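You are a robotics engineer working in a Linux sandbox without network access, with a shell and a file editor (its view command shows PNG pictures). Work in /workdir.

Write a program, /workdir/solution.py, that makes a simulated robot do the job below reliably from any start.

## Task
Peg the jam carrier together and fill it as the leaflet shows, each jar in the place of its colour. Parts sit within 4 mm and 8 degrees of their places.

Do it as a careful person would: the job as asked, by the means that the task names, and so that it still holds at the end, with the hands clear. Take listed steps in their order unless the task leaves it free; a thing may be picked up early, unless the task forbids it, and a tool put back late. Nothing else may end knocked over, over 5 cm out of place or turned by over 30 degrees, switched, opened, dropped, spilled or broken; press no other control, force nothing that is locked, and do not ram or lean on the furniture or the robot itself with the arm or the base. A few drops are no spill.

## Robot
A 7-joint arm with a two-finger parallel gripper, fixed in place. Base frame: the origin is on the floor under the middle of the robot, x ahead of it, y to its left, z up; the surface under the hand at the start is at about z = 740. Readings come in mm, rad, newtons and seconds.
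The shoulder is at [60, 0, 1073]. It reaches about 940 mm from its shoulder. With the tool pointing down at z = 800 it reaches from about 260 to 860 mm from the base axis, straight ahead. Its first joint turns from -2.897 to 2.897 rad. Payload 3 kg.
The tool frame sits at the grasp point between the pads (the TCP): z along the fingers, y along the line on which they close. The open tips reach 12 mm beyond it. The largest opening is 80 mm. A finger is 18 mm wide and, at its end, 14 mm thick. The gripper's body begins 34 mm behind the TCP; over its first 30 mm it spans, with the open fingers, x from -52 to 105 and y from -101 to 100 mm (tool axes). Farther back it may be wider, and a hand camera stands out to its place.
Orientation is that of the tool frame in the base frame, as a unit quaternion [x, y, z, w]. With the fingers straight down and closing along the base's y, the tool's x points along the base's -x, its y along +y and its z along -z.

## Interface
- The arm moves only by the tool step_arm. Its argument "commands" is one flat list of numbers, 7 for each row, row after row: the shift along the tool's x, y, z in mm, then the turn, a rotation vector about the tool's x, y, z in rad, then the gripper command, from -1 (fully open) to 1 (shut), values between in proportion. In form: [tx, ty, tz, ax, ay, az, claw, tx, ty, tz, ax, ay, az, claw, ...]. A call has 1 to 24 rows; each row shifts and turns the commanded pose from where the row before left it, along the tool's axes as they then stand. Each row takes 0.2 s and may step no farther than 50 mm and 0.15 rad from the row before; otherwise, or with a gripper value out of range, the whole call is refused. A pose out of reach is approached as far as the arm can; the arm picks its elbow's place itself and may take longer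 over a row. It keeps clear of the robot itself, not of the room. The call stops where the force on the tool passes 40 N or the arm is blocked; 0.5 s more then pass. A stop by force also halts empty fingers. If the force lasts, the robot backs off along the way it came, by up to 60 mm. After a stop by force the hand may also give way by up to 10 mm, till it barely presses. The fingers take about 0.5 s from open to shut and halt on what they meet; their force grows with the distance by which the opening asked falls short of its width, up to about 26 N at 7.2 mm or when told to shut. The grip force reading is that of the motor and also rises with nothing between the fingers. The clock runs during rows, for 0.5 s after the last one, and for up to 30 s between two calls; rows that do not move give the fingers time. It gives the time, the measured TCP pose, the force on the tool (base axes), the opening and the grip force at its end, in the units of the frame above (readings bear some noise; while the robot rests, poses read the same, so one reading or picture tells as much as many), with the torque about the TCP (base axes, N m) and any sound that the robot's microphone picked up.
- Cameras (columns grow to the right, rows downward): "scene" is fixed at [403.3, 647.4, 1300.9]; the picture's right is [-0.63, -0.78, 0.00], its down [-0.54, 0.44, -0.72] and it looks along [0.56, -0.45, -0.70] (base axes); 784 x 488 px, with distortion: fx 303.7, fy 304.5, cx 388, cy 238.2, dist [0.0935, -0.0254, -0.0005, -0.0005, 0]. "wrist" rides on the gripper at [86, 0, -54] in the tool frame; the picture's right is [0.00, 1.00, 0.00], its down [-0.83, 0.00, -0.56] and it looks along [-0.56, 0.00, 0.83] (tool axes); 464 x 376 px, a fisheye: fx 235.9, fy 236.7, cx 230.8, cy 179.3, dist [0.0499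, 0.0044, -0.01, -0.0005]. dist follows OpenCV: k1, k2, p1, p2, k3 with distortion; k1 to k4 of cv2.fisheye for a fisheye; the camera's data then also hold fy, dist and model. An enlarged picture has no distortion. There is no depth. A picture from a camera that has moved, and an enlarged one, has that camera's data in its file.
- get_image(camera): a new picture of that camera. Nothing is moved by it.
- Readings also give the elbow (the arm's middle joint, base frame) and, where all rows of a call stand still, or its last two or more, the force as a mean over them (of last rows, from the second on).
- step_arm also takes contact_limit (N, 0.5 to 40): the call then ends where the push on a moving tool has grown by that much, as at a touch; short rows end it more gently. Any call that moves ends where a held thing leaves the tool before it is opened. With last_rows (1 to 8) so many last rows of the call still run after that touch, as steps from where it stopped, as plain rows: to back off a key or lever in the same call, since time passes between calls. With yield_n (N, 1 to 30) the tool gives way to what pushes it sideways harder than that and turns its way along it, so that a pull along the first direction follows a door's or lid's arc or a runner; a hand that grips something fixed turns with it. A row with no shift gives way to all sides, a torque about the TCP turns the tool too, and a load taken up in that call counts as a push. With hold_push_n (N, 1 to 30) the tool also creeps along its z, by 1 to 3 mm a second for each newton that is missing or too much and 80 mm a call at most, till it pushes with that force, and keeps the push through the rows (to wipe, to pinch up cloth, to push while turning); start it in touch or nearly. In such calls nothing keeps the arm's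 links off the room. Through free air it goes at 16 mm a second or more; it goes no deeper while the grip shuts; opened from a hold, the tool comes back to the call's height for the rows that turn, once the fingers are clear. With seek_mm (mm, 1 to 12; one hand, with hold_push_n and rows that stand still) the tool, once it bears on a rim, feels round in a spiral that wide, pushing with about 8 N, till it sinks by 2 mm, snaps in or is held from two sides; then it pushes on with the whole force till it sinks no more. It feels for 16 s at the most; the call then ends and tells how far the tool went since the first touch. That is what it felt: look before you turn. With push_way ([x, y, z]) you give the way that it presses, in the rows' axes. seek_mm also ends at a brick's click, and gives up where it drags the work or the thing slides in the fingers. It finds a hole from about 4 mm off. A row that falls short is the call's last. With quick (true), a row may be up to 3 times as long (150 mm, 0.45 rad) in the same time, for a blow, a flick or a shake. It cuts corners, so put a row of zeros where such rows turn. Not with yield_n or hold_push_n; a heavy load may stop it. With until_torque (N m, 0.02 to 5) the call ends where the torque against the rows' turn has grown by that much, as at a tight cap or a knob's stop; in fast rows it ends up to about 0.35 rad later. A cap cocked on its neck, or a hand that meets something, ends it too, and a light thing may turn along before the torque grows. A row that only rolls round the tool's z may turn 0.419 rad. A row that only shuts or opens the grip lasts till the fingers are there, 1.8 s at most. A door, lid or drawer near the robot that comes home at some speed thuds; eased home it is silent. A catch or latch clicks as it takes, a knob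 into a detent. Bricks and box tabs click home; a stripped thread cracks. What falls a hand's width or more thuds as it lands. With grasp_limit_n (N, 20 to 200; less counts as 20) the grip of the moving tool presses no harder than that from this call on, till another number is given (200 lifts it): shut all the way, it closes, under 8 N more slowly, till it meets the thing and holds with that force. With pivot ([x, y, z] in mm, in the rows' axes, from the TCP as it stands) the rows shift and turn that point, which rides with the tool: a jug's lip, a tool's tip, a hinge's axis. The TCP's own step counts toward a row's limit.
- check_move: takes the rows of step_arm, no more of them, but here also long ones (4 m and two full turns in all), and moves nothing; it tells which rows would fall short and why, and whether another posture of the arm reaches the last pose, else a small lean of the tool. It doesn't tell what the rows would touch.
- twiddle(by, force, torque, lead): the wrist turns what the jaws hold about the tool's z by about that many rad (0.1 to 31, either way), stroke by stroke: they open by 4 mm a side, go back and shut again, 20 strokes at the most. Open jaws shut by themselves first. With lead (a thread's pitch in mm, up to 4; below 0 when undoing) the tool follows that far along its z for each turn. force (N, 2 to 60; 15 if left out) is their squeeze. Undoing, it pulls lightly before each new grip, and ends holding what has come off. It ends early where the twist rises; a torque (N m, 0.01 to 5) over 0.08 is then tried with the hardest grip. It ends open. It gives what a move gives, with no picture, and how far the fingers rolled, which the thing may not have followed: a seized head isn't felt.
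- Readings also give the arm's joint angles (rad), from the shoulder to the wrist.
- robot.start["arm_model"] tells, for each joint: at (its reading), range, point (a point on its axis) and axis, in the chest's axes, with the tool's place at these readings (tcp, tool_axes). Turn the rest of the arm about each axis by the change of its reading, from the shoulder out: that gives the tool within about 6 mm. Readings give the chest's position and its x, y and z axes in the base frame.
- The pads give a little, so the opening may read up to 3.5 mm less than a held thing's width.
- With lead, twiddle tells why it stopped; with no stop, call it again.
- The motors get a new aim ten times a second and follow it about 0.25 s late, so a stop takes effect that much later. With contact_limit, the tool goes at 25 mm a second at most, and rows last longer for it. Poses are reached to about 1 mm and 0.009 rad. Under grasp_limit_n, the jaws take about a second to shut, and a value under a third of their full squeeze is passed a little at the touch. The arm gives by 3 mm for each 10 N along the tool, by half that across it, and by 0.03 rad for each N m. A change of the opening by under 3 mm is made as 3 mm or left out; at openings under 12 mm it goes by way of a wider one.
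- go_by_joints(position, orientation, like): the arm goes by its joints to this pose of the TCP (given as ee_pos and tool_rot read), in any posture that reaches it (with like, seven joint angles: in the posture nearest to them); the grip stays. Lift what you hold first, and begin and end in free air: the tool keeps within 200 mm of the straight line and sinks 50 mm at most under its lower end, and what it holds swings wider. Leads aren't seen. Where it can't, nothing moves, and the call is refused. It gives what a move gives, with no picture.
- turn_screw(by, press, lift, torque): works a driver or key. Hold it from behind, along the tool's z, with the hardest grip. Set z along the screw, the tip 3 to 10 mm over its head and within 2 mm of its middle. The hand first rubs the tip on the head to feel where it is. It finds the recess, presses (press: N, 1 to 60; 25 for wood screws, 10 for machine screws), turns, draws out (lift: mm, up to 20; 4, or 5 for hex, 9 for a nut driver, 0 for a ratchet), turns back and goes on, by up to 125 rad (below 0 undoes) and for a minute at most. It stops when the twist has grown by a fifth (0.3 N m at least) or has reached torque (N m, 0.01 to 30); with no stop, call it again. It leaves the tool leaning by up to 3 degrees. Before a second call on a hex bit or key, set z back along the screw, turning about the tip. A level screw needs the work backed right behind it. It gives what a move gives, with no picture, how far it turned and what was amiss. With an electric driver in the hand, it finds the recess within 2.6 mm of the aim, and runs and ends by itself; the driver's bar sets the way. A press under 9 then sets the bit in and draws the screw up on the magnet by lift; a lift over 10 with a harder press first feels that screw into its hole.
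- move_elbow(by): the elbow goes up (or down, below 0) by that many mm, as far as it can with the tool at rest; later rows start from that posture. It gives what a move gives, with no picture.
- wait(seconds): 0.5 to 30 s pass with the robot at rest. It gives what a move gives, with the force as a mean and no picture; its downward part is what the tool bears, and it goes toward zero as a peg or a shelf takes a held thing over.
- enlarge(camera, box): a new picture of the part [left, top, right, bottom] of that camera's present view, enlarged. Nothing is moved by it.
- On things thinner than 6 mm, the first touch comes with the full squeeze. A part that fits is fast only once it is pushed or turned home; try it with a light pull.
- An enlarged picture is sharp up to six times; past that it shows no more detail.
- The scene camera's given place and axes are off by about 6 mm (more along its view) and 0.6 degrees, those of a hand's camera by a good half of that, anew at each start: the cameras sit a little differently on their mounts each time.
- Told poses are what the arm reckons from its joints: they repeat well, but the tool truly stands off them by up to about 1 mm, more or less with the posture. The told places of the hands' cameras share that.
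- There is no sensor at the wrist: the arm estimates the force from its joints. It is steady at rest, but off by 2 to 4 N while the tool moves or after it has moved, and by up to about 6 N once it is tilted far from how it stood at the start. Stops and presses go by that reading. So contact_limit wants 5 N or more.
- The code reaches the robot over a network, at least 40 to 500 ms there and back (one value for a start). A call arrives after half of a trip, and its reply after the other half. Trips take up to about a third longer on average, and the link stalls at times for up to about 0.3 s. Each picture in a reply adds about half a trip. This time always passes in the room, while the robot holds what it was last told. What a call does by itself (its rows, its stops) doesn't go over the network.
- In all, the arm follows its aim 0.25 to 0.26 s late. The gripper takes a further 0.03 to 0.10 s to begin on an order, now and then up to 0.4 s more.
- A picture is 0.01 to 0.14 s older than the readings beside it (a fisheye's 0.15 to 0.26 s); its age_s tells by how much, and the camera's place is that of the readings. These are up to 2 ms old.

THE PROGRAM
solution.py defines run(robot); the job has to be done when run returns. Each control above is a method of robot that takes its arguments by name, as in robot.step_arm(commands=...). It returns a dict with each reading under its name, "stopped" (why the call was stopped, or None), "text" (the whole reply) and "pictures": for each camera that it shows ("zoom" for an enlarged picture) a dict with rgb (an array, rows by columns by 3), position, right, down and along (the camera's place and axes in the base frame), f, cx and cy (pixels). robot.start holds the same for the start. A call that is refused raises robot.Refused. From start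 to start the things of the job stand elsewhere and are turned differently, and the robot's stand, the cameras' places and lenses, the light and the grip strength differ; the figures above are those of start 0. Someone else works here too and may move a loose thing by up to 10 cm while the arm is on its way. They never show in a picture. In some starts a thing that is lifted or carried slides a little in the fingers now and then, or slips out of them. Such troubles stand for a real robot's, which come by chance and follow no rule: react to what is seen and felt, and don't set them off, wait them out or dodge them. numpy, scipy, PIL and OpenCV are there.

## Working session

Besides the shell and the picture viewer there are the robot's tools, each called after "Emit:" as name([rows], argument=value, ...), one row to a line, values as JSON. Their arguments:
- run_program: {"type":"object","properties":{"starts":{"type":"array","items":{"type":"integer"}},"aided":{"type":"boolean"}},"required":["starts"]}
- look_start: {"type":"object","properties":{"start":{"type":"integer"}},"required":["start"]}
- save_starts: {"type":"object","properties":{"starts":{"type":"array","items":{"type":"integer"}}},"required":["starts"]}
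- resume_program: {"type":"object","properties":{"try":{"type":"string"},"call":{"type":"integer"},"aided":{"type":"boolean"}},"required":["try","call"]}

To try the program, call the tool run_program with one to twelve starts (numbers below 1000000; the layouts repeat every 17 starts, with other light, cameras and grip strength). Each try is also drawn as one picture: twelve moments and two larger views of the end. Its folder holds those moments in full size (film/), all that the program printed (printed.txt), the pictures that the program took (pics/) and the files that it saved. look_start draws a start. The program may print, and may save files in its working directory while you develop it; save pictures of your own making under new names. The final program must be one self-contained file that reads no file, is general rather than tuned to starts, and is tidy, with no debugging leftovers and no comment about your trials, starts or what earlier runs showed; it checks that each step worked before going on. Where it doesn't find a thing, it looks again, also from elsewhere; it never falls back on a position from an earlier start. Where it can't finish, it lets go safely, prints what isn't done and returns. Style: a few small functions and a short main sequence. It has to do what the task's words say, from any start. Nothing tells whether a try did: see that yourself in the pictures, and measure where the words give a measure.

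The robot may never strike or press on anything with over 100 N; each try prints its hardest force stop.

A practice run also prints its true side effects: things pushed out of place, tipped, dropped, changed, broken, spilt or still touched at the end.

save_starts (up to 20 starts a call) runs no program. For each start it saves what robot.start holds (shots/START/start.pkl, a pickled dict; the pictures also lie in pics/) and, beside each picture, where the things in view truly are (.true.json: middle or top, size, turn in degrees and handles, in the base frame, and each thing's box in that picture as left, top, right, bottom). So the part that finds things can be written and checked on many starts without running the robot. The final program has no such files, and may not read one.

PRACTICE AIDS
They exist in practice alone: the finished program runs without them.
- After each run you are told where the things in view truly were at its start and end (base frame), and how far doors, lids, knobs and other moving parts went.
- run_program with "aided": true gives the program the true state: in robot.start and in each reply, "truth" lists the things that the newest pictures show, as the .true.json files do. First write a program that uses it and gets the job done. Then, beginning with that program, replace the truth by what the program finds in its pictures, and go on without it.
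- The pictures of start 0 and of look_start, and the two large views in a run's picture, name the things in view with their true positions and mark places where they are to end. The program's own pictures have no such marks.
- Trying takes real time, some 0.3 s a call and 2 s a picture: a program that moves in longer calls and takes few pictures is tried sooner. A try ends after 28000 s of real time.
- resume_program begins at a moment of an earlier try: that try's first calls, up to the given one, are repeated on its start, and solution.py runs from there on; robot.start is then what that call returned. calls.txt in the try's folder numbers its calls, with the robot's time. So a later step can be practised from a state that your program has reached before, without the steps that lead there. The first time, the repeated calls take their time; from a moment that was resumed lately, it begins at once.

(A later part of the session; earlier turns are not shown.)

```bash
cd /workdir/dev; cat p6_plan.py p7_look.py
```

```text
# ---------------------------------------------------------------- choosing grips and places

HOVER = 60.0
Option = namedtuple("Option", "cost place in_way")
Plan = namedtuple("Plan", "cost start grip end in_way")


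def lifting(place):
    return [shift(z=height) @ place for height in (HOVER, 25, 0)]


def entering(kind, seat):
    """The poses of a part on its route to a seat, and those that the hand takes as it leaves."""
    path = [blend(a, b, share) for a, b in zip(kind.route, kind.route[1:])
            for share in np.linspace(0, 1, int(norm((a - b)[:3, 3]) / 28) + 1, endpoint=False)]
    return [seat @ way for way in path] + lifting(seat)


def rate(cell, grips, paths, things, movable=()):
    """For each grip, the best of the paths: its cost, where it ends and the things in the hand's way."""
    paths, options = np.array(paths), []
    fixed = np.array([thing not in movable for thing in things] + [True])
    margins = np.array([0.5 if thing.kind is TROUGHS else 5 for thing in things] + [0.8])
    tools = np.array([paths @ grip.pose for grip in grips])
    joints, strains = cell.arm.kinematics.solve(tools.reshape(-1, 4, 4))
    joints, strains = joints.reshape(tools.shape[:3] + (7,)), strains.reshape(tools.shape[:3]).max(2)
    for grip, ways, postures, strain in zip(grips, tools, joints, strains):
        best = Option(np.inf, None, [])
        for k in np.argsort(strain):
            if strain[k] < best.cost:
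                spare = cell.room(ways[k], postures[k], grip.width + GAPE, things, 20.0).min(0) - margins
                in_way = [thing for thing, room in zip(things, spare) if room <= 0]
                cost = strain[k] + 1.5 * (1 - np.clip(spare[:-1], 0, 15).min(initial=15) / 15) ** 2 + 3 * len(in_way)
                if (spare[fixed] > 0).all() and cost < best.cost:
                    best = Option(cost, paths[k, -1], in_way)
        options.append(best)
    return options


def rate_lifting(cell, thing, place, things, movable=()):
    """Rates the grips by which a thing is taken from a pose or put there; one in the hand keeps its grip."""
    grips = [cell.pinch] if thing is cell.held else thing.kind.grips
    return rate(cell, grips, [lifting(place @ spin) for spin in thing.kind.turns], things, movable)


def cheapest(grips, takes, puts):
    """The best plan to take a part and to put it somewhere in one and the same grip."""
    return min((Plan(grip.cost + take.cost + put.cost, take.place, grip, put.place, take.in_way + put.in_way)
                for grip, take, put in zip(grips, takes, puts)), key=lambda plan: plan.cost)


def free_spots(cell, thing, rest):
    """Poses on open table, clear of the carrier's site and easy to reach, the best first."""
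    kind, shoulder = thing.kind, cell.arm.kinematics.shoulder[:2]
    yaws = np.arange(0, 2 * np.pi / (len(kind.turns) if rest[2, 2] > 0.5 else 1), np.pi / 8 if kind is HANDLES else np.pi / 4)
    places = np.array([on_table(*spot, bearing(spot - shoulder) + yaw) @ rest for yaw in yaws
                       for spot in (cell.site.pose[:3, 3] + slides(700, 35))[:, :2]
                       if 320 < norm(spot - shoulder) < 740 and norm(spot - cell.shunned) > 60])
    places = places[cell.overhang(kind.shape.corners, places) < 0]
    room = gaps(kind.shape, places, cell.others(thing) + [Thing(TROUGHS, cell.site.pose, ELBOW_ROOM)], 70.0)
    room = np.minimum(room[:, :-1].min(1), room[:, -1] + 25 * (room[:, -1] > 5))
    spots, room = places[:, :2, 3], np.minimum(room, 20 - cell.overhang(kind.shape.corners, places))
    merit = room - abs(norm(spots - shoulder, axis=1) - 500) / 8 - norm(spots - thing.middle[:2], axis=1) / 20
    return places[[k for k in np.argsort(-merit) if room[k] > 14]]


def plan_aside(cell, thing, grips, takes, onward=None, drop=0.0):
    """A plan to put a thing on a free spot, in the handiest rest that it can be brought into, or None.

    Onward rates its grips for what is to follow from there.
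    """
    things = cell.others(thing) + [cell.site]
    for rest in thing.kind.rests if min(take.cost for take in takes) < np.inf else ():
        plans, ratings = [], []
        for place in free_spots(cell, thing, rest)[:40]:
            ratings.append(rate_lifting(cell, thing, shift(z=drop) @ place, things))
            plan, sequel = cheapest(grips, takes, ratings[-1]), cheapest(grips, ratings[-1], onward or ratings[-1])
            plans += [plan._replace(cost=plan.cost + min(sequel.cost, 50))] if plan.cost < np.inf else []
            if sum(plan.cost < 50 for plan in plans) == 8:
                break
        if plans:
            return min(plans, key=lambda plan: plan.cost)
        onward = [min(options, key=lambda option: option.cost) for options in zip(*ratings)]
    return None


def choose_site(cell):
    """Where to build: at the trough, or as near as gives the arm reach and room at both ends."""
    start, shoulder = cell.carrier.pose, cell.arm.kinematics.shoulder[:2]
    places = np.array([start] + [on_table(*spot, bearing(spot - shoulder) + rad(yaw - 90)) for yaw in (-14, -7, 0, 7, 14)
                                 for spot in (start[:3, 3] + slides(220, 20))[:, :2]])
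    spots = places[:, :2, 3] - shoulder
    askew = abs(wrap(bearing(places[:, :2, 0].T) + np.pi / 2 - bearing(spots.T)))
    off = abs(norm(spots, axis=1) - 520)
    costs = 2.0 * (np.arange(len(places)) > 0) + norm((places - start)[:, :2, 3], axis=1) / 200 + askew + off / 150
    good = (askew < rad(24)) & (off < 125) & (cell.overhang(FOOTING.corners, places) < 0)
    places, costs, things = places[good], costs[good], cell.others(cell.carrier)
    loose = np.array([thing.kind in LOOSE for thing in things])
    footing, elbow = (gaps(shape, places, things, 10.0) for shape in (FOOTING, ELBOW_ROOM))
    costs += (footing[:, loose] < 6).sum(1) + 0.4 * (elbow[:, loose] < 4).sum(1)
    costs[np.minimum(footing[:, ~loose] - 4, elbow[:, ~loose]).min(1) <= 0] = np.inf
    if costs.min(initial=np.inf) == np.inf:
        raise Trouble("there is no room to build the carrier")
    return Thing(TROUGHS, places[costs.argmin()], FINISHED)


def obstructs(cell, thing):
    """Whether a loose thing stands on the site, or so near it that it could not be taken later."""
    if gaps(FOOTING, cell.site.pose[None], [thing])[0, 0] < 6:
        return True
    return norm(thing.middle - cell.site.middle) < 330 and \
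        min(take.cost for take in rate_lifting(cell, thing, thing.pose, [cell.site])) == np.inf


# ---------------------------------------------------------------- keeping track of things

SURE = 0.55
FIRM = (0.3, 0.3, 0.3, 0.003, 0.003, 0.003)
SLID = (3, 0.4, 3, 0.005, 0.1, 0.005)
ASKEW = (10, 10, 10, 0.2, 0.2, 0.2)


def refit(shape, place, views, blockers, guesses, moves, step, spreads=(STANDING, STANDING), frame=None, lead=0.08):
    """Fits a shape where it is expected and where a search puts it; the search has to do clearly better."""
    stay = fit(shape, place, views, blockers, spreads[0], frame)
    jump = max((fit(shape, guess, views, blockers, spreads[1], frame)
                for guess in search(shape, guesses, views, moves, step, blockers)[:2]), key=lambda found: found[1])
    return jump if jump[1] > max(stay[1] + lead, SURE) else stay


def refit_standing(shape, place, views, blockers, radius=10):
    """Fits a shape that stands near a pose; a peg on the table may face any way."""
    step = radius / 7
    angles = [0] if shape is JAR else np.arange(-5, 6) * 1.4 * step / shape.radius
    if shape is PEG and place[2, 3] < TABLE + 1:
        angles = rad(np.arange(0, 180, 12))
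    return refit(shape, place, views, blockers, yawed(place, angles), slides(radius, step), step)


def confirm(cell, thing, views, radius=10):
    """Corrects a standing thing's pose from pictures; returns whether they show it."""
    place, score = refit_standing(thing.shape, thing.pose, views, cell.blockers(thing), radius)
    if score > SURE:
        thing.pose = place
    return score > SURE


def refit_seated(kind, home, views, blockers):
    """Fits a part at its seat, free to lie off it where it has play."""
    moves = np.array(list(product(*[np.arange(-(play // 1.3), play // 1.3 + 1) * 1.3 for play in kind.play])))
    spread = (*kind.play / 2, 1e-5, 1e-5, 1e-5)
    return refit(kind.shape, home, views, blockers, [home], moves @ home[:3, :3].T, 1.3, (spread, spread), home)


def detect(cell, chart, kind, count, shape=None):
    """Up to so many poses of upright things of a kind that the chart shows and that are not yet known."""
    shape, known, tries, found = shape or kind.shape, cell.others(), [], []
    for merit, place in chart.scan(shape, pose(), known, 2 * count + 4) if count else ():
        if views := [view for view in chart.views if view.shows(apply(place, shape.corners[::3])).any()]:
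            place, score = refit_standing(shape, place, views, cell.blockers())
            tries.append((merit * score, place))
    for score, place in sorted(tries, key=lambda entry: -entry[0]):
        if score > 0.36 and len(found) < count and gaps(shape, place[None], known).min(initial=0) > -4:
            found.append(place)
            known.append(Thing(kind, place, shape))
    return found


def lid_colour(cell, jar, views):
    """Names an upright jar by the hue of its lid's coloured checks; keeps its name if the lid does not show."""
    points = apply(jar.pose, slides(18, 2) + 66 * Z)
    pixels = np.concatenate([view.sample(view.rgb, view.project(points))[view.shows(points, cell.blockers(jar))]
                             for view in views])
    if len(pixels) < 100 or jar.pose[2, 2] < 0.9:
        return jar.colour
    red, green, blue = pixels[pixels.min(1) <= np.median(pixels.min(1))].mean(0)
    hue = np.degrees(np.arctan2(np.sqrt(3) * (green - blue), 2 * red - green - blue))
    return "orange" if hue > 16.5 else "red" if hue > -20 else "purple"


def blue_bearing(cell):
    """The bearing of the blue end boards, from the scene camera's first picture, or None."""
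    picture = cell.arm.robot.start["pictures"]["scene"]
    hue, saturation, value = cv2.split(cv2.cvtColor(cv2.GaussianBlur(picture["rgb"], (0, 0), 1), cv2.COLOR_RGB2HSV))
    pixels = np.argwhere((hue > 85) & (hue < 115) & (saturation > 50) & (value > 25))[:, ::-1]
    points = View(picture, cell.arm.tool, 0, SimpleNamespace(pose=pose())).at_height(pixels, 80)
    points = points[abs(norm(points[:, :2], axis=1) - 600) < 350]
    return bearing(np.median(points, 0) - cell.arm.kinematics.shoulder) if len(points) > 40 else None


def sweep(cell):
    """Takes pictures over the whole table, from other places each time."""
    arm, views = cell.arm, []
    out, slant, offset = ((385, 28, 0), (560, 14, 12), (470, 24, -8))[cell.sweeps % 3]
    ways = np.arange(-110, 111, 24) if cell.facing is None else np.degrees(cell.facing) + offset + np.arange(-48, 49, 24)
    ways = rad(np.clip(ways, -110, 110))
    cell.sweeps += 1
    for way in ways if arm.joints[0] < ways.mean() else ways[::-1]:
        camera = on_table(*arm.kinematics.shoulder[:2], way) @ shift(out, 0, 420) @ turn(Y * -rad(slant)) @ DOWN @ QUARTER
        with suppress(Trouble):
            cell.travel(camera @ inv(arm.camera))
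            views.append(arm.picture())
    return views


def chart_of(views):
    centres = np.array([view.at_height(view.centre, 0) for view in views])
    return Chart(views, (centres.min(0) + centres.max(0)) / 2, 760)


def find_trough(cell, views):
    """Finds the trough, and by it roughly how the wrist camera sits; returns whether it is there."""
    for _, place in chart_of(views).scan(TROUGH, pose(), [], 2):
        cell.arm.mount.pose = pose()
        showing = [view for view in views if view.shows(apply(place, TROUGH.corners)).mean() > 0.7]
        if showing:
            place, score = fit(TROUGH, calibrate(cell.arm.mount, TROUGH, place, showing), showing)
            toward_purple = heading(bearing(place[:3, 3] - cell.arm.kinematics.shoulder) - rad(135))
            cell.carrier = Thing(TROUGHS, place @ ENDS[int(place[:3, 0] @ toward_purple < 0)])
            if score > SURE:
                return True
    return False


def find_fixtures(cell, views):
    """Finds the trough, the rack with its parts and the leaflet; returns whether all are there."""
    cell.things, shoulder = [], cell.arm.kinematics.shoulder
    if not find_trough(cell, views):
        return False
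    cell.things = [cell.carrier]
    racks = detect(cell, chart_of(views), RACKS, 1, FULL_RACK)
    guesses = [on_table(*cell.carrier.middle[:2], bearing(cell.carrier.middle - shoulder) - np.pi / 2)
               @ shift(x, y) @ turn(Z * rad(yaw)) for x in (-200, 0, 200) for y in (120, 280) for yaw in range(-40, 41, 2)]
    leaflet = search(LEAFLET, guesses, views, slides(130, 7), 7, most=100)[0]
    leaflet, score = fit(LEAFLET, leaflet, views, reaches=(8, 6, 4, 3, 2))
    for rack in racks:
        cell.things += [Thing(RACKS, rack), *[Thing(kind, rack @ slot) for kind, slot in RACKED], Thing(LEAFLETS, leaflet)]
        cell.facing = bearing(apply(rack, (-62, 0, 0)) - shoulder) - rad(38)
    return bool(racks) and score > 0.4


def calibrate_camera(cell):
    """Looks at the trough from four sides, to learn how the wrist camera sits."""
    trough, views = cell.carrier, []
    way = bearing(trough.middle - cell.arm.kinematics.shoulder)
    for side, distance, slant in ((0, 380, 20), (1.6, 330, 34), (-1.6, 330, 34), (0, 260, 10)):
        cell.look_at(trough.middle, distance, way + side * np.array([1, 0.7]), (slant, slant - 10, slant + 10))
        views.append(cell.arm.picture(apply(trough.pose, TROUGH.corners)))
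    trough.pose = calibrate(cell.arm.mount, TROUGH, trough.pose, views)


def table_outline(cell, views):
    """The lines round what is safe to stand on: the table short of its edges, or at least what stands on it."""
    guesses = [cell.all(RACKS)[0].pose @ turn(Z * yaw) @ shift(330, 200) for yaw in rad(np.arange(-15, 16, 0.75))]
    table = search(TABLETOP, guesses, views, slides(130, 8), 8, cell.blockers(), 100)[0]
    table, score = fit(TABLETOP, table, views, cell.blockers(), reaches=(12, 8, 6, 4, 3))
    corners = [apply(thing.pose, thing.shape.corners) for thing in cell.others()]
    corners += [apply(table, TABLETOP.corners - 35 * np.sign(TABLETOP.corners))] if score > 0.4 else []
    return ConvexHull(np.concatenate(corners)[:, :2]).equations


def survey(cell):
    """Finds everything on the table; pegs that are hidden for now are marked as lost."""
    blue, views = blue_bearing(cell), []
    cell.facing = None if blue is None else blue - rad(38)
    while not find_fixtures(cell, views := views + sweep(cell)):
        if cell.sweeps == 3:
            raise Trouble("I cannot find the trough, the rack and the leaflet")
        cell.facing = None if cell.sweeps == 2 else cell.facing
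    calibrate_camera(cell)
    for thing in cell.others(cell.carrier):
        confirm(cell, thing, views)
    while True:
        chart = chart_of(views)
        for kind, count in ((BLOCKS, 1), (JARS, 6), (HANDLES, 1), (PEGS, 6)):
            cell.things += [Thing(kind, place) for place in detect(cell, chart, kind, count - len(cell.all(kind)))]
        if len(cell.all(JARS)) == 6 and cell.all(HANDLES) and (len(cell.all(PEGS)) == 6 or cell.sweeps > 1):
            break
        if cell.sweeps > 3:
            raise Trouble("I cannot find all the jars and the handle")
        views = views[-5:] + sweep(cell)
    for jar in cell.all(JARS):
        jar.colour = lid_colour(cell, jar, views)
    cell.outline = table_outline(cell, views)
    for _ in range(6 - len(cell.all(PEGS))):
        cell.things.append(Thing(PEGS, cell.all(RACKS)[0].pose))
        cell.things[-1].lost = True


def look_around(cell, point, distance, ways, slants, show=None):
    """Pictures of a point from several bearings, as far as the arm gets there."""
    views = []
    for way in ways:
        with suppress(Trouble):
            cell.look_at(point, distance, way + np.array([0, 0.4, -0.4]), slants)
            views.append(cell.arm.picture(show))
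    return views


def settle(shape, guesses, views, blockers):
    """The best fit, with its score, of a thing that lies about as one of the guesses: level or askew."""
    found = [(guesses[0], 0.0)]
    for guess in guesses:
        place, score = refit_standing(shape, guess, views, blockers, 20)
        askew, better = fit(shape, place, views, blockers, ASKEW, pose(apply(place, shape.middle)), (8, 6, 4, 3, 2, 1))
        found += [(place, score), (askew, better - 0.08)]
    return max((entry for entry in found if entry[1] == 0 or above_table(shape, entry[0][None])[0] > -2),
               key=lambda entry: entry[1])


def likely_places(cell, thing, chart):
    """Where a chart may show a lost thing, the likeliest first: upright or lying, on the table, rack or block."""
    shape, low = thing.shape, cell.all(RACKS) + cell.all(BLOCKS)
    known = [other for other in cell.others() if other not in low]
    guesses, found = [(0.7, thing.pose)], []
    for rest, level in product(thing.kind.rests, (0, 16, 26)):
        guesses += [(merit, place) for merit, place in chart.scan(shape, shift(z=level) @ rest, known, 4)
                    if not level or abs(gaps(shape, place[None], low).min()) < 5]
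    blockers = [(other.shape, other.pose) for other in known]
    for merit, guess in guesses:
        if views := [view for view in chart.views if view.shows(apply(guess, shape.corners), blockers).mean() > 0.5]:
            place, score = settle(shape, [guess], views, blockers)
            if gaps(shape, place[None], known).min() > -2.5 and cell.overhang([shape.middle], place[None]) < 40:
                found.append((merit * score, place))
    return [place for _, place in sorted(found, key=lambda entry: -entry[0])]


def examine(cell, thing, place):
    """Looks closely at where a lost thing may lie, perhaps end for end or rolled over; returns whether it does."""
    shape, middle = thing.shape, pose(apply(place, thing.shape.middle))
    ways = bearing(middle[:3, 3] - cell.arm.kinematics.shoulder) + np.array([0, 1.1, -1.1])
    views = look_around(cell, middle[:3, 3], 240 + 0.7 * shape.radius, ways, (30, 18, 42),
                        middle[:3, 3] + (shape.radius + 20) * np.vstack([np.eye(3), -np.eye(3)]))
    guesses = [middle @ end @ inv(middle) @ place @ roll for end in ENDS for roll in spins(4)[:1 + (shape is PEG)]]
    place, score = settle(shape, guesses, views, cell.blockers()) if views else (place, 0)
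    if score > SURE:
        thing.pose, thing.lost = place, False
    return score > SURE


def refind(cell, thing):
    """Searches for a lost thing, first around where it was last and then over the whole table."""
    spot, tried = np.append(thing.middle[:2], TABLE), []
    ways = bearing(spot - cell.arm.kinematics.shoulder) + np.array([0, 1.3, -1.3])

    def is_new(place):
        return all(apart(thing.shape, place @ spin, other) > 10 for other in tried for spin in thing.kind.turns)

    for nearby in (True, False, False):
        views = look_around(cell, spot, 300 + thing.shape.radius / 2, ways, (25, 15, 38)) if nearby else sweep(cell)
        places = views and likely_places(cell, thing, Chart(views, spot, 260) if nearby else chart_of(views))
        for place in islice(filter(is_new, places), 3):
            tried.append(place)
            if examine(cell, thing, place):
                return
    raise Trouble(f"I cannot find the {thing.kind.name}")


def locate(cell, thing):
    """Takes a close look at a thing, searches for it if it is not where it was, and returns it."""
    for _ in range(3):
        if thing.lost:
            refind(cell, thing)
        slants = (45, 35, 25) if thing.kind is PEGS else (30, 18, 42)
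        cell.look_at(thing.middle, 250 + 0.6 * thing.shape.radius, slants=slants, subject=thing)
        views = [cell.arm.picture(apply(thing.pose, thing.shape.corners), 22)]
        thing.lost = not confirm(cell, thing, views)
        if not thing.lost:
            if thing.kind is JARS and thing.colour != (colour := lid_colour(cell, thing, views)):
                thing.colour = colour
                raise Trouble(f"that jar turns out to be {colour}")
            return thing
    raise Trouble(f"I cannot make out the {thing.kind.name}")


def watch_hand(cell, view, in_free_air):
    """Corrects the grip for how the held part sits; in free air, where all of it shows, also for a long slide."""
    part, tool = cell.held, view.tool
    if not cell.holds():
        raise Trouble(f"the {part.kind.name} has slipped out of the fingers")
    place, blockers = tool @ inv(cell.grip), cell.blockers(part)
    if in_free_air:
        step = 2.5 / norm(part.shape.corners - cell.grip[:3, 3], axis=1).max()
        guesses = [tool @ turn(Y * angle) @ inv(cell.grip) for angle in np.arange(-0.35, 0.35, step)]
        place, score = refit(part.shape, place, [view], blockers, guesses,
                             slides(22, 1.3, tool[:3, 0], tool[:3, 2]), 1.3, (FIRM, SLID), tool,
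                             lead=0.17 if part.kind in (PEGS, JARS) else 0.07)
    else:
        place, score = fit(part.shape, place, [view], blockers, FIRM, tool)
    if score > SURE:
        part.pose, cell.grip = place, inv(place) @ tool
    slide = inv(cell.pinch.pose) @ cell.grip
    if in_free_air and (norm(slide[:3, 3]) > 4.5 or norm(rotvec(slide)) > 0.1):
        cell.pinch = cell.pinch._replace(pose=cell.grip)
        raise Trouble(f"the {part.kind.name} has slid in the fingers")


def watch(cell, in_free_air=False):
    """Measures the held part and the carrier in one picture, and returns that picture."""
    carrier, arm = cell.carrier, cell.arm
    points = [apply(carrier.pose, carrier.shape.corners), [arm.tool[:3, 3]]]
    if cell.held:
        points.append(apply(arm.tool @ inv(cell.grip), cell.held.shape.corners))
    view = arm.picture(np.concatenate(points), 20)
    if cell.held:
        watch_hand(cell, view, in_free_air)
    place, score = refit_standing(carrier.shape, carrier.pose, [view], cell.blockers(carrier))
    if score < 0.7:
        place, score = refit_standing(carrier.shape, place, [view], cell.blockers(carrier), 30)
    if score < SURE:
        carrier.lost = True
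        raise Trouble("the carrier is not where it was")
    carrier.pose = place
    return view
```

```bash
cd /workdir/dev; cat p8_main.py; cat hooks.py; cat dbg.py; cat drop.py
```

```text
# ---------------------------------------------------------------- taking and putting down

def withdraw(cell):
    """Opens the fingers and takes them straight up."""
    arm = cell.arm
    if cell.held:
        cell.held.pose, cell.held = arm.tool @ inv(cell.grip), None
    cell.trail = []
    arm.jaws(cell.pinch.width + GAPE)
    arm.go(shift(z=20) @ arm.aim, pace=6)
    arm.go(shift(z=HOVER - 20) @ arm.aim)


def grasp(cell, thing, grip):
    """Hovers over a thing, makes sure that it is still there, and grips it."""
    arm, cell.pinch, cell.latest = cell.arm, grip, thing
    arm.jaws(grip.width + GAPE)
    cell.travel(shift(z=HOVER) @ thing.pose @ grip.pose)
    view = arm.picture(apply(thing.pose, thing.shape.corners), 20)
    place, score = fit(thing.shape, thing.pose, [view], cell.blockers(thing))
    if score < 0.5:
        raise Trouble(f"the {thing.kind.name} is not where it was")
    thing.pose = cell.origin = place
    arm.go(shift(z=25) @ place @ grip.pose, pace=16)
    arm.follow([place @ grip.pose], pace=5, contact_limit=8)
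    arrived = norm((place @ grip.pose - arm.tool)[:3, 3]) < 3.5
    if arrived:
        arm.jaws(0)
    if not arrived or not cell.holds():
        withdraw(cell)
        raise Trouble(f"the fingers missed the {thing.kind.name}")
    cell.held, cell.grip = thing, grip.pose


def pick(cell, thing, plan):
    thing.pose = plan.start
    grasp(cell, thing, plan.grip)
    cell.arm.go(shift(z=20) @ cell.arm.aim, pace=6)
    cell.arm.go(shift(z=HOVER - 20) @ cell.arm.aim, pace=15)


def put_down(cell, place):
    """Stands the held thing on the table; a spot where that fails is shunned next time."""
    arm, thing, cell.shunned = cell.arm, cell.held, place[:2, 3]
    cell.travel(shift(z=HOVER + 20) @ place @ cell.grip)
    watch_hand(cell, arm.picture(), True)
    arm.go(shift(z=25) @ place @ cell.grip, pace=16)
    arm.go(shift(z=5) @ place @ cell.grip, pace=5, contact_limit=8)
    arm.follow([shift(z=-0.4) @ place @ cell.grip], pace=2, contact_limit=6)
    withdraw(cell)
    thing.pose, cell.shunned = shift(z=-above_table(thing.shape, place[None])[0]) @ place, np.zeros(2)


def topple(cell, handle):
    """Strokes a handle that lies on its edge over onto its face, with the shut fingers."""
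    arm, face = cell.arm, on_table(*handle.middle[:2], bearing(handle.pose[:3, 0]))
    face = min((face @ end for end in ENDS), key=lambda end: norm(rotvec(inv(arm.aim) @ end @ DOWN)))
    arm.jaws(0)
    arm.go(face @ shift(0, -26, 60) @ DOWN, pace=16)
    arm.go(face @ shift(0, -26, 25) @ DOWN, face @ shift(0, -20, 25) @ DOWN, face @ shift(0, -2, 33) @ DOWN,
           face @ shift(0, -2, 40) @ DOWN, pace=4, contact_limit=10)
    arm.go(shift(z=HOVER) @ arm.aim)
    handle.pose = face @ shift(y=17)


def movable(cell, waiting):
    return [thing for thing in cell.things if thing.kind in LOOSE and thing not in waiting]


def set_aside(cell, thing, waiting=(), onward=None):
    """Puts a thing on a free spot, or first does so with a thing that is in the way of that."""
    takes = rate_lifting(cell, thing, thing.pose, cell.others(thing), movable(cell, waiting))
    plan = plan_aside(cell, thing, thing.kind.grips, takes, onward)
    if not plan:
        raise Trouble(f"I find no way to shift the {thing.kind.name}")
    if plan.in_way:
        return set_aside(cell, locate(cell, plan.in_way[0]), (*waiting, thing))
    pick(cell, thing, plan)
    put_down(cell, plan.end)
    if thing.kind is HANDLES and thing.pose[2, 2] < 0.5:
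        topple(cell, thing)


def fetch(cell, thing, paths):
    """Picks a thing up in a grip that suits one of the paths, and returns where that path ends."""
    kind = thing.kind
    for _ in range(8):
        locate(cell, thing)
        things, loose = cell.others(thing), movable(cell, ())
        puts = rate(cell, kind.grips, paths, things, loose)
        plan = cheapest(kind.grips, rate_lifting(cell, thing, thing.pose, things, loose), puts)
        if min(put.cost for put in puts) == np.inf:
            raise Trouble(f"the hand cannot get to the place of the {kind.name}")
        if plan.cost == np.inf:
            set_aside(cell, thing, onward=puts)
        elif plan.in_way:
            set_aside(cell, locate(cell, plan.in_way[0]), (thing,))
        else:
            pick(cell, thing, plan)
            return plan.end
    raise Trouble(f"I cannot get at the {kind.name}")


# ---------------------------------------------------------------- fitting parts in

def advance(cell, target):
    """Brings the held part to a pose in the carrier's frame, correcting by sight; returns whether it got there."""
    arm, part = cell.arm, cell.held
    for limit in (10, 16, 24):
        before = cell.carrier.pose
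        stopped = arm.follow([before @ target @ cell.grip @ inv(arm.tool) @ arm.aim], pace=5, contact_limit=limit)
        watch(cell)
        miss = apart(part.shape, part.pose, cell.carrier.pose @ target)
        shoved = norm((cell.carrier.pose - before)[:3, 3]) > 3.5
        if miss < 1.2 + part.shape.radius / 250 or (stopped or shoved) and miss > 6:
            break
    return miss < 2.2 + part.shape.radius / 100


def enter(cell, last, target):
    """One stage of the way in; where the part meets a rim, it feels round for the opening."""
    cell.trail.append(last)
    if advance(cell, target):
        return True
    for probe in cell.held.kind.probes:
        ways = [cell.carrier.pose @ way @ cell.grip for way in (last, last @ probe)]
        cell.arm.follow(ways, pace=5, contact_limit=20)
        if advance(cell, target @ probe):
            cell.grip = probe @ cell.grip
            return True
    return False


def back_out(cell):
    """Takes the held part back out of the carrier, the way it came; lets go of one that is stuck."""
    while cell.trail:
        if not advance(cell, cell.trail.pop()) and not cell.trail:
            if gaps(cell.held.shape, cell.held.pose[None], [cell.carrier])[0, 0] < 2:
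                withdraw(cell)
                raise Trouble(f"the {cell.latest.kind.name} is stuck")


def insert(cell, seat):
    """Takes the held part along its route into a seat; where it sticks, backs out and aims afresh."""
    kind = cell.held.kind
    route = [seat @ way for way in kind.route]
    cell.travel(cell.carrier.pose @ route[0] @ cell.grip)
    for _ in range(2):
        watch(cell, True)
        cell.arm.go(cell.carrier.pose @ route[0] @ cell.grip, pace=16)
        if all(enter(cell, *stage) for stage in zip(route, route[1:])):
            return
        back_out(cell)
    raise Trouble(f"the {kind.name} did not go in")


def off_seat(cell, part, seat):
    return norm(part.middle - apply(cell.carrier.pose @ seat, part.shape.middle))


def release(cell, seat):
    """Lets go of a part and checks that it stays in its seat; if it has shifted, grips it again and eases it home."""
    part = cell.held
    for _ in range(3):
        withdraw(cell)
        view = watch(cell)
        part.pose, score = refit_seated(part.kind, cell.carrier.pose @ seat, [view], cell.blockers(part))
        if score < SURE:
            part.pose = cell.carrier.pose @ seat
            locate(cell, part)
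        if off_seat(cell, part, seat) < 2.8:
            return
        if score < SURE:
            break
        grasp(cell, part, cell.pinch)
        advance(cell, seat)
    raise Trouble(f"the {part.kind.name} does not stay in its place")


# ---------------------------------------------------------------- the job

def make_room(cell):
    """Clears a site on which the arm can work at both ends of the trough, and puts the trough there."""
    cell.site = cell.site or choose_site(cell)
    while in_way := [thing for thing in movable(cell, ()) if not thing.lost and obstructs(cell, thing)]:
        set_aside(cell, locate(cell, max(in_way, key=lambda thing: thing.shape.bounds[1, 2])))
    if apart(TROUGH, cell.carrier.pose, cell.site.pose) > 5:
        put_down(cell, fetch(cell, cell.carrier, [lifting(cell.site.pose)]))
        cell.site.pose = locate(cell, cell.carrier).pose


def install(cell, kind, colour, seats):
    """One step of the leaflet: fetches a part of a kind, the one last handled or else the handiest, and seats it."""
    carrier, seat = cell.carrier, seats[0]

    def effort(thing):
        takes = rate_lifting(cell, thing, thing.pose, cell.others(thing), movable(cell, ()))
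        return 99 * thing.lost + min(20, *(take.cost for take in takes)) + off_seat(cell, thing, seat) / 100

    if carrier.lost:
        locate(cell, carrier)
    if not (parts := [thing for thing in cell.all(kind) if thing.colour == colour]):
        for jar in cell.all(kind):
            locate(cell, jar)
        raise Trouble(f"I find no other {colour} jar")
    part = cell.latest if cell.latest in parts else min(parts, key=effort)
    cell.site.pose = start = carrier.pose
    if off_seat(cell, part, seat) > 15 or off_seat(cell, locate(cell, part), seat) > 3:
        seat = inv(start) @ fetch(cell, part, [entering(kind, start @ seat) for seat in seats])
        insert(cell, seat)
        release(cell, seat)
    cell.things.remove(part)
    cell.seated.append((kind, seat))
    carrier.shape = joined([(carrier.shape, pose()), (kind.shape, seat)])


def recover(cell):
    """After a mishap: puts down what the hand holds, or finds what has slipped out of it."""
    arm, thing = cell.arm, cell.held
    if thing and not cell.holds():
        fall = (arm.tool @ inv(cell.grip) - cell.origin)[:2, 3]
        thing.pose, thing.lost, cell.held, cell.trail = shift(*fall) @ cell.origin, True, None, []
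        arm.go(shift(z=HOVER) @ arm.aim, pace=5, contact_limit=15)
        locate(cell, thing)
    elif thing:
        back_out(cell)
        for drop in (0, 4, 12):
            if plan := plan_aside(cell, thing, [cell.pinch], [Option(0, None, [])], drop=drop):
                return put_down(cell, plan.end)
        raise Trouble(f"there is no room to put the {thing.kind.name} down")


def persist(cell, step, *arguments):
    """Does a step, and tries it again after a mishap."""
    for attempts_left in range(9, -1, -1):
        try:
            recover(cell)
            return step(cell, *arguments)
        except Trouble as trouble:
            if not attempts_left:
                raise
            print(f"{trouble}; trying again")


def inspect(cell):
    """A last look from both ends and from the front; returns the names of parts that are not in their seats."""
    carrier = cell.carrier
    views = look_around(cell, carrier.middle, 380, bearing(carrier.pose[:3, 0]) + rad([180, 0, 90]), (30, 20, 10),
                        apply(carrier.pose, carrier.shape.corners))
    if not views or not confirm(cell, carrier, views):
        raise Trouble("I cannot see the finished carrier")
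    parts, amiss = [(kind.shape, carrier.pose @ seat) for kind, seat in cell.seated], []
    for k, (kind, seat) in enumerate(cell.seated):
        place, score = refit_seated(kind, carrier.pose @ seat, views, [(TROUGH, carrier.pose)] + parts[:k] + parts[k + 1:])
        if score < 0.4 or off_seat(cell, Thing(kind, place), seat) > 4:
            amiss.append(kind.name)
    return amiss


def let_go(cell):
    """Puts a held thing down, on a free spot or else on what is under it, and lifts the hand clear."""
    arm = cell.arm
    with suppress(Trouble):
        if cell.held and cell.holds():
            recover(cell)
    if cell.held and cell.holds():
        height = above_table(cell.held.shape, (arm.aim @ inv(cell.grip))[None])[0]
        arm.follow([shift(z=-height) @ arm.aim], pace=5, contact_limit=6)
        arm.jaws(cell.pinch.width + GAPE)
    arm.follow([shift(z=max(0, TABLE + 300 - arm.aim[2, 3])) @ arm.aim], contact_limit=15)


def run(robot):
    cell = Cell(robot)
    try:
        survey(cell)
        persist(cell, make_room)
        for step in STEPS:
            persist(cell, install, *step)
        amiss = inspect(cell)
        print("Not seen in its place: " + ", ".join(amiss) if amiss else "The carrier is pegged together and filled.")
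    except Trouble as trouble:
        left = [f"{colour} {kind.name}".strip() for kind, colour, _ in STEPS[len(cell.seated):]]
        print(f"{trouble}. Not done: {', '.join(left) or 'the last check'}.")
    let_go(cell)

# ---- DEV ONLY: logging
G=globals(); T0=time.time(); CELL=[None]; NC=[0]; KINDS={k.name:k for k in (TROUGHS,BOARDS,JARS,HANDLES,RACKS,BLOCKS,LEAFLETS,SHORTS,LONGS,PEGS)}
LAST={}
import builtins
def log(*a): builtins.print(*a,file=open('log.txt','a'))
def print(*a,**k): log('!!',*a); builtins.print(LAST.get('n'),*a,flush=True)
def f1(a): return '['+' '.join('%.1f'%x for x in a)+']'
def hook(name,before=None,after=None):
    f=G[name]
    def g(*a,**k):
        s=before(*a,**k) if before else None
        r=f(*a,**k)
        if after: after(s,r,*a,**k)
        return r
    G[name]=g
def _fit(s,r,shape,place,views,*a,**k): LAST['v']=views[0]; LAST['fit']=r[1]
hook('fit',None,_fit)
def _refit(s,r,*a,**k): LAST['s']=r[1]; LAST['p']=r[0]
hook('refit',None,_refit)
def _confirm(s,r,cell,thing,views,*a):
    if len(views)==1: log('  look',thing.kind.name,thing.colour,f1(rel(s,LAST['p'])),'%.2f'%LAST['s'],'#%d'%draw(views[0],[(thing.shape,LAST['p'])],'look'))
hook('confirm',lambda c,t,*a:t.pose,_confirm)
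hook('pick',lambda c,t,p:log('PICK',t.kind.name,t.colour,'grip',[g is p.grip for g in t.kind.grips].index(True),'cost %.1f'%p.cost,'at',f1(t.middle[:2]),'call',NC[0]))
def _grasped(s,r,cell,t,g): log('  hover %.2f'%LAST['fit'],f1(rel(s,t.pose)[[0,1,5]]),'#%d'%draw(LAST['v'],[(t.shape,t.pose)],'hover'),'\n  width %.1f'%cell.arm.width)
hook('grasp',lambda c,t,g:t.pose,_grasped)
hook('put_down',lambda c,p:log(' PUT at',f1(p[:2,3])))
def _wh2(cell,v,free):
    dump(cell,v); r=_WH(cell,v,free)
    if not free: LAST['s']=LAST['fit']
    LAST['hand']='hand %s %.2f'%(f1(rel(cell.grip,cell.pinch.pose)),LAST['s'])
    if sys._getframe(1).f_code.co_name!='watch': log('  ',LAST['hand'],'#%d'%draw(v,[(cell.held.shape,LAST['p'])],'hand'))
    return r
def dump(cell,v,**extra):
    pickle.dump(dict(**extra,view={k:x for k,x in v.__dict__.items() if k not in('tones','hand')},width=cell.arm.width,grip=cell.grip,pinch=cell.pinch and cell.pinch.pose,
        things=[(t.kind.name,t.pose,t.colour,t.lost) for t in cell.things],held=cell.things.index(cell.held) if cell.held else None,seated=list(LAST.get('seated',[])),truth=LAST.get('truth')),open('v%03d.pkl'%_n[0],'wb'))
_WH=watch_hand; watch_hand=_wh2
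_W=watch
def watch(cell,*a):
    old=cell.carrier.pose; LAST['hand']=''
    try: v=_W(cell,*a)
    except Trouble: log('  carrier %.2f'%LAST['s'],'#%d'%draw(LAST['v'],[(cell.carrier.shape,old)],'bad')); raise
    h=cell.held; r=cell.arm.reading
    log('  ',LAST['hand'],'car',f1(rel(old,cell.carrier.pose)[[0,1,5]]),'%.2f'%LAST['s'],'at',f1(rel(cell.carrier.pose@LAST['seat'],h.pose)) if h else '','F',f1(r['wrist_force']),'#%d'%draw(v,[(cell.carrier.shape,cell.carrier.pose)]+([(h.shape,h.pose)] if h else []),'watch'))
    if LAST.get('truth'): log('      ',truth_line(cell))
    return v
hook('insert',lambda c,seat,*a:LAST.update(seat=seat))
hook('back_out',lambda c:log('  BACK',len(c.trail)))
def _rs(s,r,kind,home,views,bl):
    if len(views)==1: log('  seated',f1(rel(home,r[0])[:3]),'%.2f'%r[1],'#%d'%draw(views[0],[(kind.shape,r[0])],'seated'))
    else: LAST.setdefault('insp',[]).append('%s(%.2f)'%(f1(rel(home,r[0])[:3]),r[1])); LAST['V']=views
hook('refit_seated',None,_rs)
hook('likely_places',None,lambda s,r,c,t,ch,*a:log('  likely',*[f1(apply(p,t.shape.middle)-TABLE*Z)+'u%.1f'%p[2,2] for p in r[:4]],'#%d'%draw(ch.views[0],[(t.shape,p) for p in r[:3]],'likely')))
def _settle(s,r,shape,g,views,bl):
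    if len(g)>1: log('  examine %.2f'%r[1],f1(rel(pose(),r[0])),'#%d'%draw(views[0],[(shape,r[0])],'examine'),len(views),'call',NC[0])
hook('settle',None,_settle)
hook('refind',lambda c,t:log('REFIND',t.kind.name),lambda s,r,c,t:log('  found',f1(rel(pose(),t.pose))))
hook('choose_site',None,lambda s,r,c:log('site',f1(rel(c.carrier.pose,r.pose))))
hook('survey',None,lambda s,r,c:log('survey',c.sweeps,[t.kind.name[:3]+t.colour[:1]+'?'*t.lost for t in c.things[7:]],'mount',f1(rel(pose(),c.arm.mount.pose))))
_F=Arm.follow
def _follow(self,*a,**k):
    r=_F(self,*a,**k)
    if r: log('  stop:',r[:90],f1(self.reading['wrist_force']),'call',NC[0])
    return r
Arm.follow=_follow
def save(cell,tag):
    a=cell.arm; cur={k:v for k,v in a.__dict__.items() if k not in('robot','kinematics','reading','lens')}; cur['mount']=a.mount.pose
    pickle.dump(dict(arm=cur,things=[(t.kind.name,t.pose,t.colour,t.lost) for t in cell.things],site=cell.site.pose if cell.site else None,
        rest={k:v for k,v in cell.__dict__.items() if k in('facing','sweeps','outline')},seated=list(LAST.get('seated',[])),call=NC[0],n=tag,
        clock=a.reading['clock'],start=LAST['start0']),open(f'state{tag}.pkl','wb'))
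def find_state(start):
    import glob
    best=None
    for f in sorted(glob.glob('/workdir/runs/*/state*.pkl')):
        d=pickle.load(open(f,'rb')); e=norm(d['arm']['aim'][:3,3]-start['ee_pos'])+abs(d.get('clock',start['clock']+.5)-start['clock'])
        if e<3 and (best is None or e<=best[0]+1e-6): best=(e,f,d)
    _,f,d=best; log('RESUME',f)
    d.setdefault('n',int(f.split('state')[-1][:-4]))
    if 'start' not in d: d['start']=pickle.load(open('/workdir/shots/%s/start.pkl'%f.split('_start')[1].split('/')[0].split('_')[0],'rb'))
    return d
def _survey(cell):
    d=LAST.get('resume')
    if not d: return _S(cell)
    a=cell.arm; a.reading=LAST['now']
    for k,v in d['arm'].items():
        if k=='mount': a.mount.pose=v
        else: setattr(a,k,v)
    for n,p,c,l in d['things']:
        t=Thing(KINDS[n],p); t.colour,t.lost=c,l; cell.things.append(t)
    cell.carrier=cell.things[0]; cell.__dict__.update(d['rest'])
    if d['site'] is not None: cell.site=Thing(TROUGHS,d['site'],FINISHED)
    LAST['seated']=list(d['seated'])
    for n,seat in d['seated']: restore(cell,KINDS[n],seat)
def restore(cell,kind,seat): cell.seated.append((kind,seat)); cell.carrier.shape=joined([(cell.carrier.shape,pose()),(kind.shape,seat)])
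_S=survey; survey=_survey
_P=persist
def persist(cell,step,*a):
    n=LAST['n']=LAST.get('n',-1)+1
    if LAST.get('resume') and n<LAST['resume']['n']: return
    if n>=LAST.get('stop',99): raise SystemExit
    save(cell,n); log('== STEP',n,a[0].name if a and isinstance(a[0],Kind) else step.__name__,'call',NC[0],'real %d'%(time.time()-T0),'clock %d'%cell.arm.reading['clock'])
    r=_P(cell,step,*a)
    if a and isinstance(a[0],Kind): LAST.setdefault('seated',[]).append((a[0].name,cell.seated[-1][1]))
    return r
def truth_line(cell):
    T=LAST.get('truth') or []; tr=[t for t in T if t['name']=='carrier trough']
    if not tr: return ''
    P=on_table(*tr[0]['centre'][:2],rad(tr[0]['yaw'])); C=cell.carrier.pose
    if P[:3,0]@C[:3,0]<0: P=P@ENDS[1]
    out='TRUE car '+f1(rel(C,P)[[0,1,5]])+' t%d'%tr[0]['tilt']; P=pose(P[:3,3],C[:3,:3])
    for t in T:
        q=apply(inv(P),t['centre'])
        if t is not tr[0] and abs(q[0])<170 and abs(q[1])<70 and ('jar' not in t['name']):
            out+=' %s%s y%d t%d'%(t['name'][:3],f1(q),(t['yaw']-np.degrees(bearing(C[:3,0]))+45)%90-45,t['tilt']) if not(t['name'].endswith('divider') or t['name']=='peg' and q[2]<60) or LAST['n']<16 else ''
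    return out
hook('inspect',None,lambda s,r,c:log('INSPECT',*LAST['insp'],'#',[draw(v,[],'end') for v in LAST['V']]))
class Counting:
    def __init__(s,r):
        s.r=r; s.start=r.start; s.Refused=r.Refused
        if r.start['clock']>0:
            d=LAST['resume']=find_state(r.start); LAST['now']=r.start; s.start=d['start']; s.start['pictures']['wrist']['rgb']=np.zeros((376,464,3),np.uint8); NC[0]=d['call']
        LAST['start0']=dict(s.start,pictures={k:dict(v,rgb=None) for k,v in s.start['pictures'].items()})
    def __getattr__(s,n):
        f=getattr(s.r,n)
        def g(**k):
            r=f(**k); NC[0]+=1
            if n=='enlarge': LAST['truth']=r.get('truth')
            return r
        return g
_RUN=run
def run(robot):
    try: _RUN(Counting(robot))
    except SystemExit: pass
    except Exception as e: traceback.print_exc(file=open('trace.txt','w')); print('EXC',repr(e)[:150],[f.name for f in traceback.extract_tb(e.__traceback__)][-7:])
    print('END real %d'%(time.time()-T0),'calls',NC[0])


# ---- DEV ONLY
import pickle, time, os, sys, traceback
np.set_printoptions(precision=1, suppress=True, linewidth=200)
_n=[0]
def draw(view, items, tag=''):
    im=cv2.resize(view.rgb,None,fx=1.5,fy=1.5,interpolation=cv2.INTER_CUBIC)
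    for (shape,place),col in zip(items,[(0,255,0),(0,255,255),(255,0,255)]*9):
        for q in view.outline(shape,place,[i for i in items if i[1] is not place],1500)[1]:
            cv2.circle(im,(int((q[0]*1.5+.25)*4),int((q[1]*1.5+.25)*4)),3,col,-1,cv2.LINE_AA,2)
    cv2.putText(im,f'{_n[0]} {tag}',(4,18),0,.6,(255,255,255),2)
    cv2.imwrite(f'dbg_{_n[0]:03d}.jpg',im[...,::-1]); _n[0]+=1
    return _n[0]-1
def rel(a,b):
    d=inv(a)@b; return np.r_[d[:3,3],np.degrees(rotvec(d))]
def truth_things(start):
    out=[]
    for t in start['truth']:
        n=t['name']; x,y,_=t['centre']; P=shift(x,y,t['foot_top_z'][0])@turn(Z*rad(t['yaw']))
        if n=='long divider': P=P@turn(Z*-np.pi/2); out.append(Thing(RACKS,shift(z=-5)@P@shift(x=-82)))
        out.append(Thing({'carrier trough':TROUGHS,'end board':BOARDS,'short divider':SHORTS,'long divider':LONGS,'handle bar':HANDLES,'peg':PEGS}.get(n,JARS),P))
    return out
class Fake:
    def __init__(s,i): s.start=pickle.load(open(f'/workdir/shots/{i}/start.pkl','rb'))

# ---- DEV ONLY: deliberate drops, to test the recovery
ODDS={'peg':.5,'jar':.4,'end board':.7,'short divider':.7,'long divider':.8,'handle':.8,'trough':.4}
def _let_fall(cell,poses,pace):
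    arm=cell.arm; real=arm.robot; claw=1-(cell.pinch.width+6)/40
    class R:
        def step_arm(s,commands,**k):
            c=list(commands); n=len(c)//7
            for i in range(max(0,n-3),n): c[7*i+6]=claw
            return real.step_arm(commands=c,**k)
    arm.robot=R()
    try: arm.follow(poses,pace=pace)
    finally: arm.robot=real
    arm.jaws(0); raise Trouble('DEV DROP')
_PICK=pick
def pick(cell,thing,plan):
    r=LAST.setdefault('rng',np.random.default_rng(int(abs(cell.carrier.pose[0,3])*1000)))
    if getattr(thing,'fell',0) or r.random()>ODDS[thing.kind.name]: return _PICK(cell,thing,plan)
    thing.fell=1; arm=cell.arm
    if r.random()<.6:
        h=r.uniform(25,75); log('DROP',thing.kind.name,'lift %d'%h,'call',NC[0])
        thing.pose=plan.start; grasp(cell,thing,plan.grip); _let_fall(cell,[shift(z=h)@arm.aim],6)
    _PICK(cell,thing,plan); LAST['fall']=(cell,r.uniform(70,160))
_SW=Arm.swing
def _swing(self,goal,joints):
    if not LAST.get('fall'): return _SW(self,goal,joints)
    cell,far=LAST.pop('fall'); T=self.kinematics.forward(np.linspace(self.joints,joints,40))[0]
    k=min(20,int(np.argmax(np.r_[norm(T[:,:3,3]-T[0,:3,3],axis=1)>far,True])))
    log('DROP',cell.held.kind.name,'swing %d'%far,'height %d'%above_table(cell.held.shape,(self.tool@inv(cell.grip))[None])[0],'call',NC[0])
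    _let_fall(cell,[T[k]],35)
Arm.swing=_swing
_P2=persist
def persist(cell,step,*a):
    try: return _P2(cell,step,*a)
    except Trouble as t:
        print('GAVE UP:',t); let_go(cell); cell.held=None; cell.trail=[]
        if cell.latest in cell.things and cell.latest is not cell.carrier: cell.latest.kind=Kind('junk',cell.latest.shape)
        KINDS['junk']=cell.latest.kind
```

```bash
cd /workdir/runs; grep -v TRUE 024_start6/log.txt | grep -n -A60 "STEP 16" | cut -c1-200 | head -90
```

```text
181:== STEP 16 handle call 553 real 1326 clock 835
182-  look handle  [0.5 -0.4 -0.0 0.0 0.0 -0.2] 0.94 #128
183-PICK handle  grip 0 cost 1.5 at [465.0 240.7] call 557
184-  hover 0.89 [-0.8 0.4 0.1] #129 
185-  width 21.6
186-!! there is no clear way; trying again
187-  BACK 0
188- PUT at [718.9 2.9]
189-   hand [0.0 0.0 0.0 -0.0 -0.0 -0.0] 0.81 #130
190-  look handle  [1.1 0.4 -0.0 -0.0 -0.0 -0.2] 0.72 #131
191-PICK handle  grip 0 cost 1.2 at [720.0 2.4] call 583
192-  hover 0.90 [-1.0 -0.0 0.1] #132 
193-  width 21.6
194-!! there is no clear way; trying again
195-  BACK 0
196- PUT at [788.9 72.9]
197-   hand [0.1 -0.5 0.2 0.0 0.0 0.0] 0.86 #133
198-  look handle  [0.0 1.0 0.0 0.0 0.0 -0.1] 0.98 #134
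199-PICK handle  grip 0 cost 1.2 at [789.0 71.9] call 609
200-  hover 0.94 [-0.2 -0.3 0.0] #135 
201-  width 21.6
202-!! there is no clear way; trying again
203-  BACK 0
204- PUT at [788.9 72.9]
205-   hand [-0.1 -0.5 -0.0 0.0 0.0 0.0] 0.88 #136
206-  look handle  [-0.5 0.1 0.0 0.0 0.0 0.1] 0.97 #137
207-PICK handle  grip 0 cost 1.2 at [789.4 72.8] call 634
208-  hover 0.93 [-0.0 0.1 0.0] #138 
209-  width 21.6
210-!! there is no clear way; trying again
211-  BACK 0
212- PUT at [788.9 72.9]
213-  stop: stopped in row 1: the held thing left the tool; the commanded pose is now the measured one [0.5 0.8 -1.4] call 645
214-!! the arm stopped: stopped in row 1: the held thing left the tool; the commanded pose is now the measured one; trying again
215-REFIND handle
216-  likely [790.7 71.7 6.0]u1.0 [790.7 71.7 6.0]u1.0 [788.9 68.8 11.0]u-0.0 [641.3 -36.6 14.8]u0.1 #139
217-  examine 0.82 [791.0 71.8 740.0 -0.0 0.0 5.7] #140 3 call 664
218-  found [791.0 71.8 740.0 -0.0 0.0 5.7]
219-  look handle  [0.1 0.1 0.0 0.0 -0.0 -0.0] 0.81 #141
220-  look handle  [-0.0 0.0 0.0 0.0 -0.0 0.0] 0.81 #142
221-PICK handle  grip 0 cost 1.2 at [791.1 71.9] call 670
222-  hover 0.94 [-0.2 -0.1 0.0] #143 
223-  width 21.6
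224-!! there is no clear way; trying again
225-  BACK 0
226- PUT at [683.9 107.9]
227-   hand [-0.5 0.3 0.8 0.0 4.6 0.0] 0.91 #144
228-  look handle  [1.8 0.1 -0.0 -0.0 -0.0 0.0] 0.75 #145
229-PICK handle  grip 0 cost 1.2 at [685.7 107.6] call 696
230-  hover 0.93 [-0.9 0.1 0.0] #146 
231-  width 21.6
232-!! there is no clear way; trying again
233-  BACK 0
234- PUT at [753.9 107.9]
235-   hand [-0.2 -0.6 -0.2 0.0 0.0 0.1] 0.92 #147
236-  look handle  [0.5 0.7 0.0 0.0 0.0 -0.1] 0.88 #148
237-PICK handle  grip 0 cost 1.2 at [753.5 107.1] call 722
238-  hover 0.90 [-0.3 0.1 -0.0] #149 
239-  width 21.6
240-!! there is no clear way; trying again
241-  BACK 0
```

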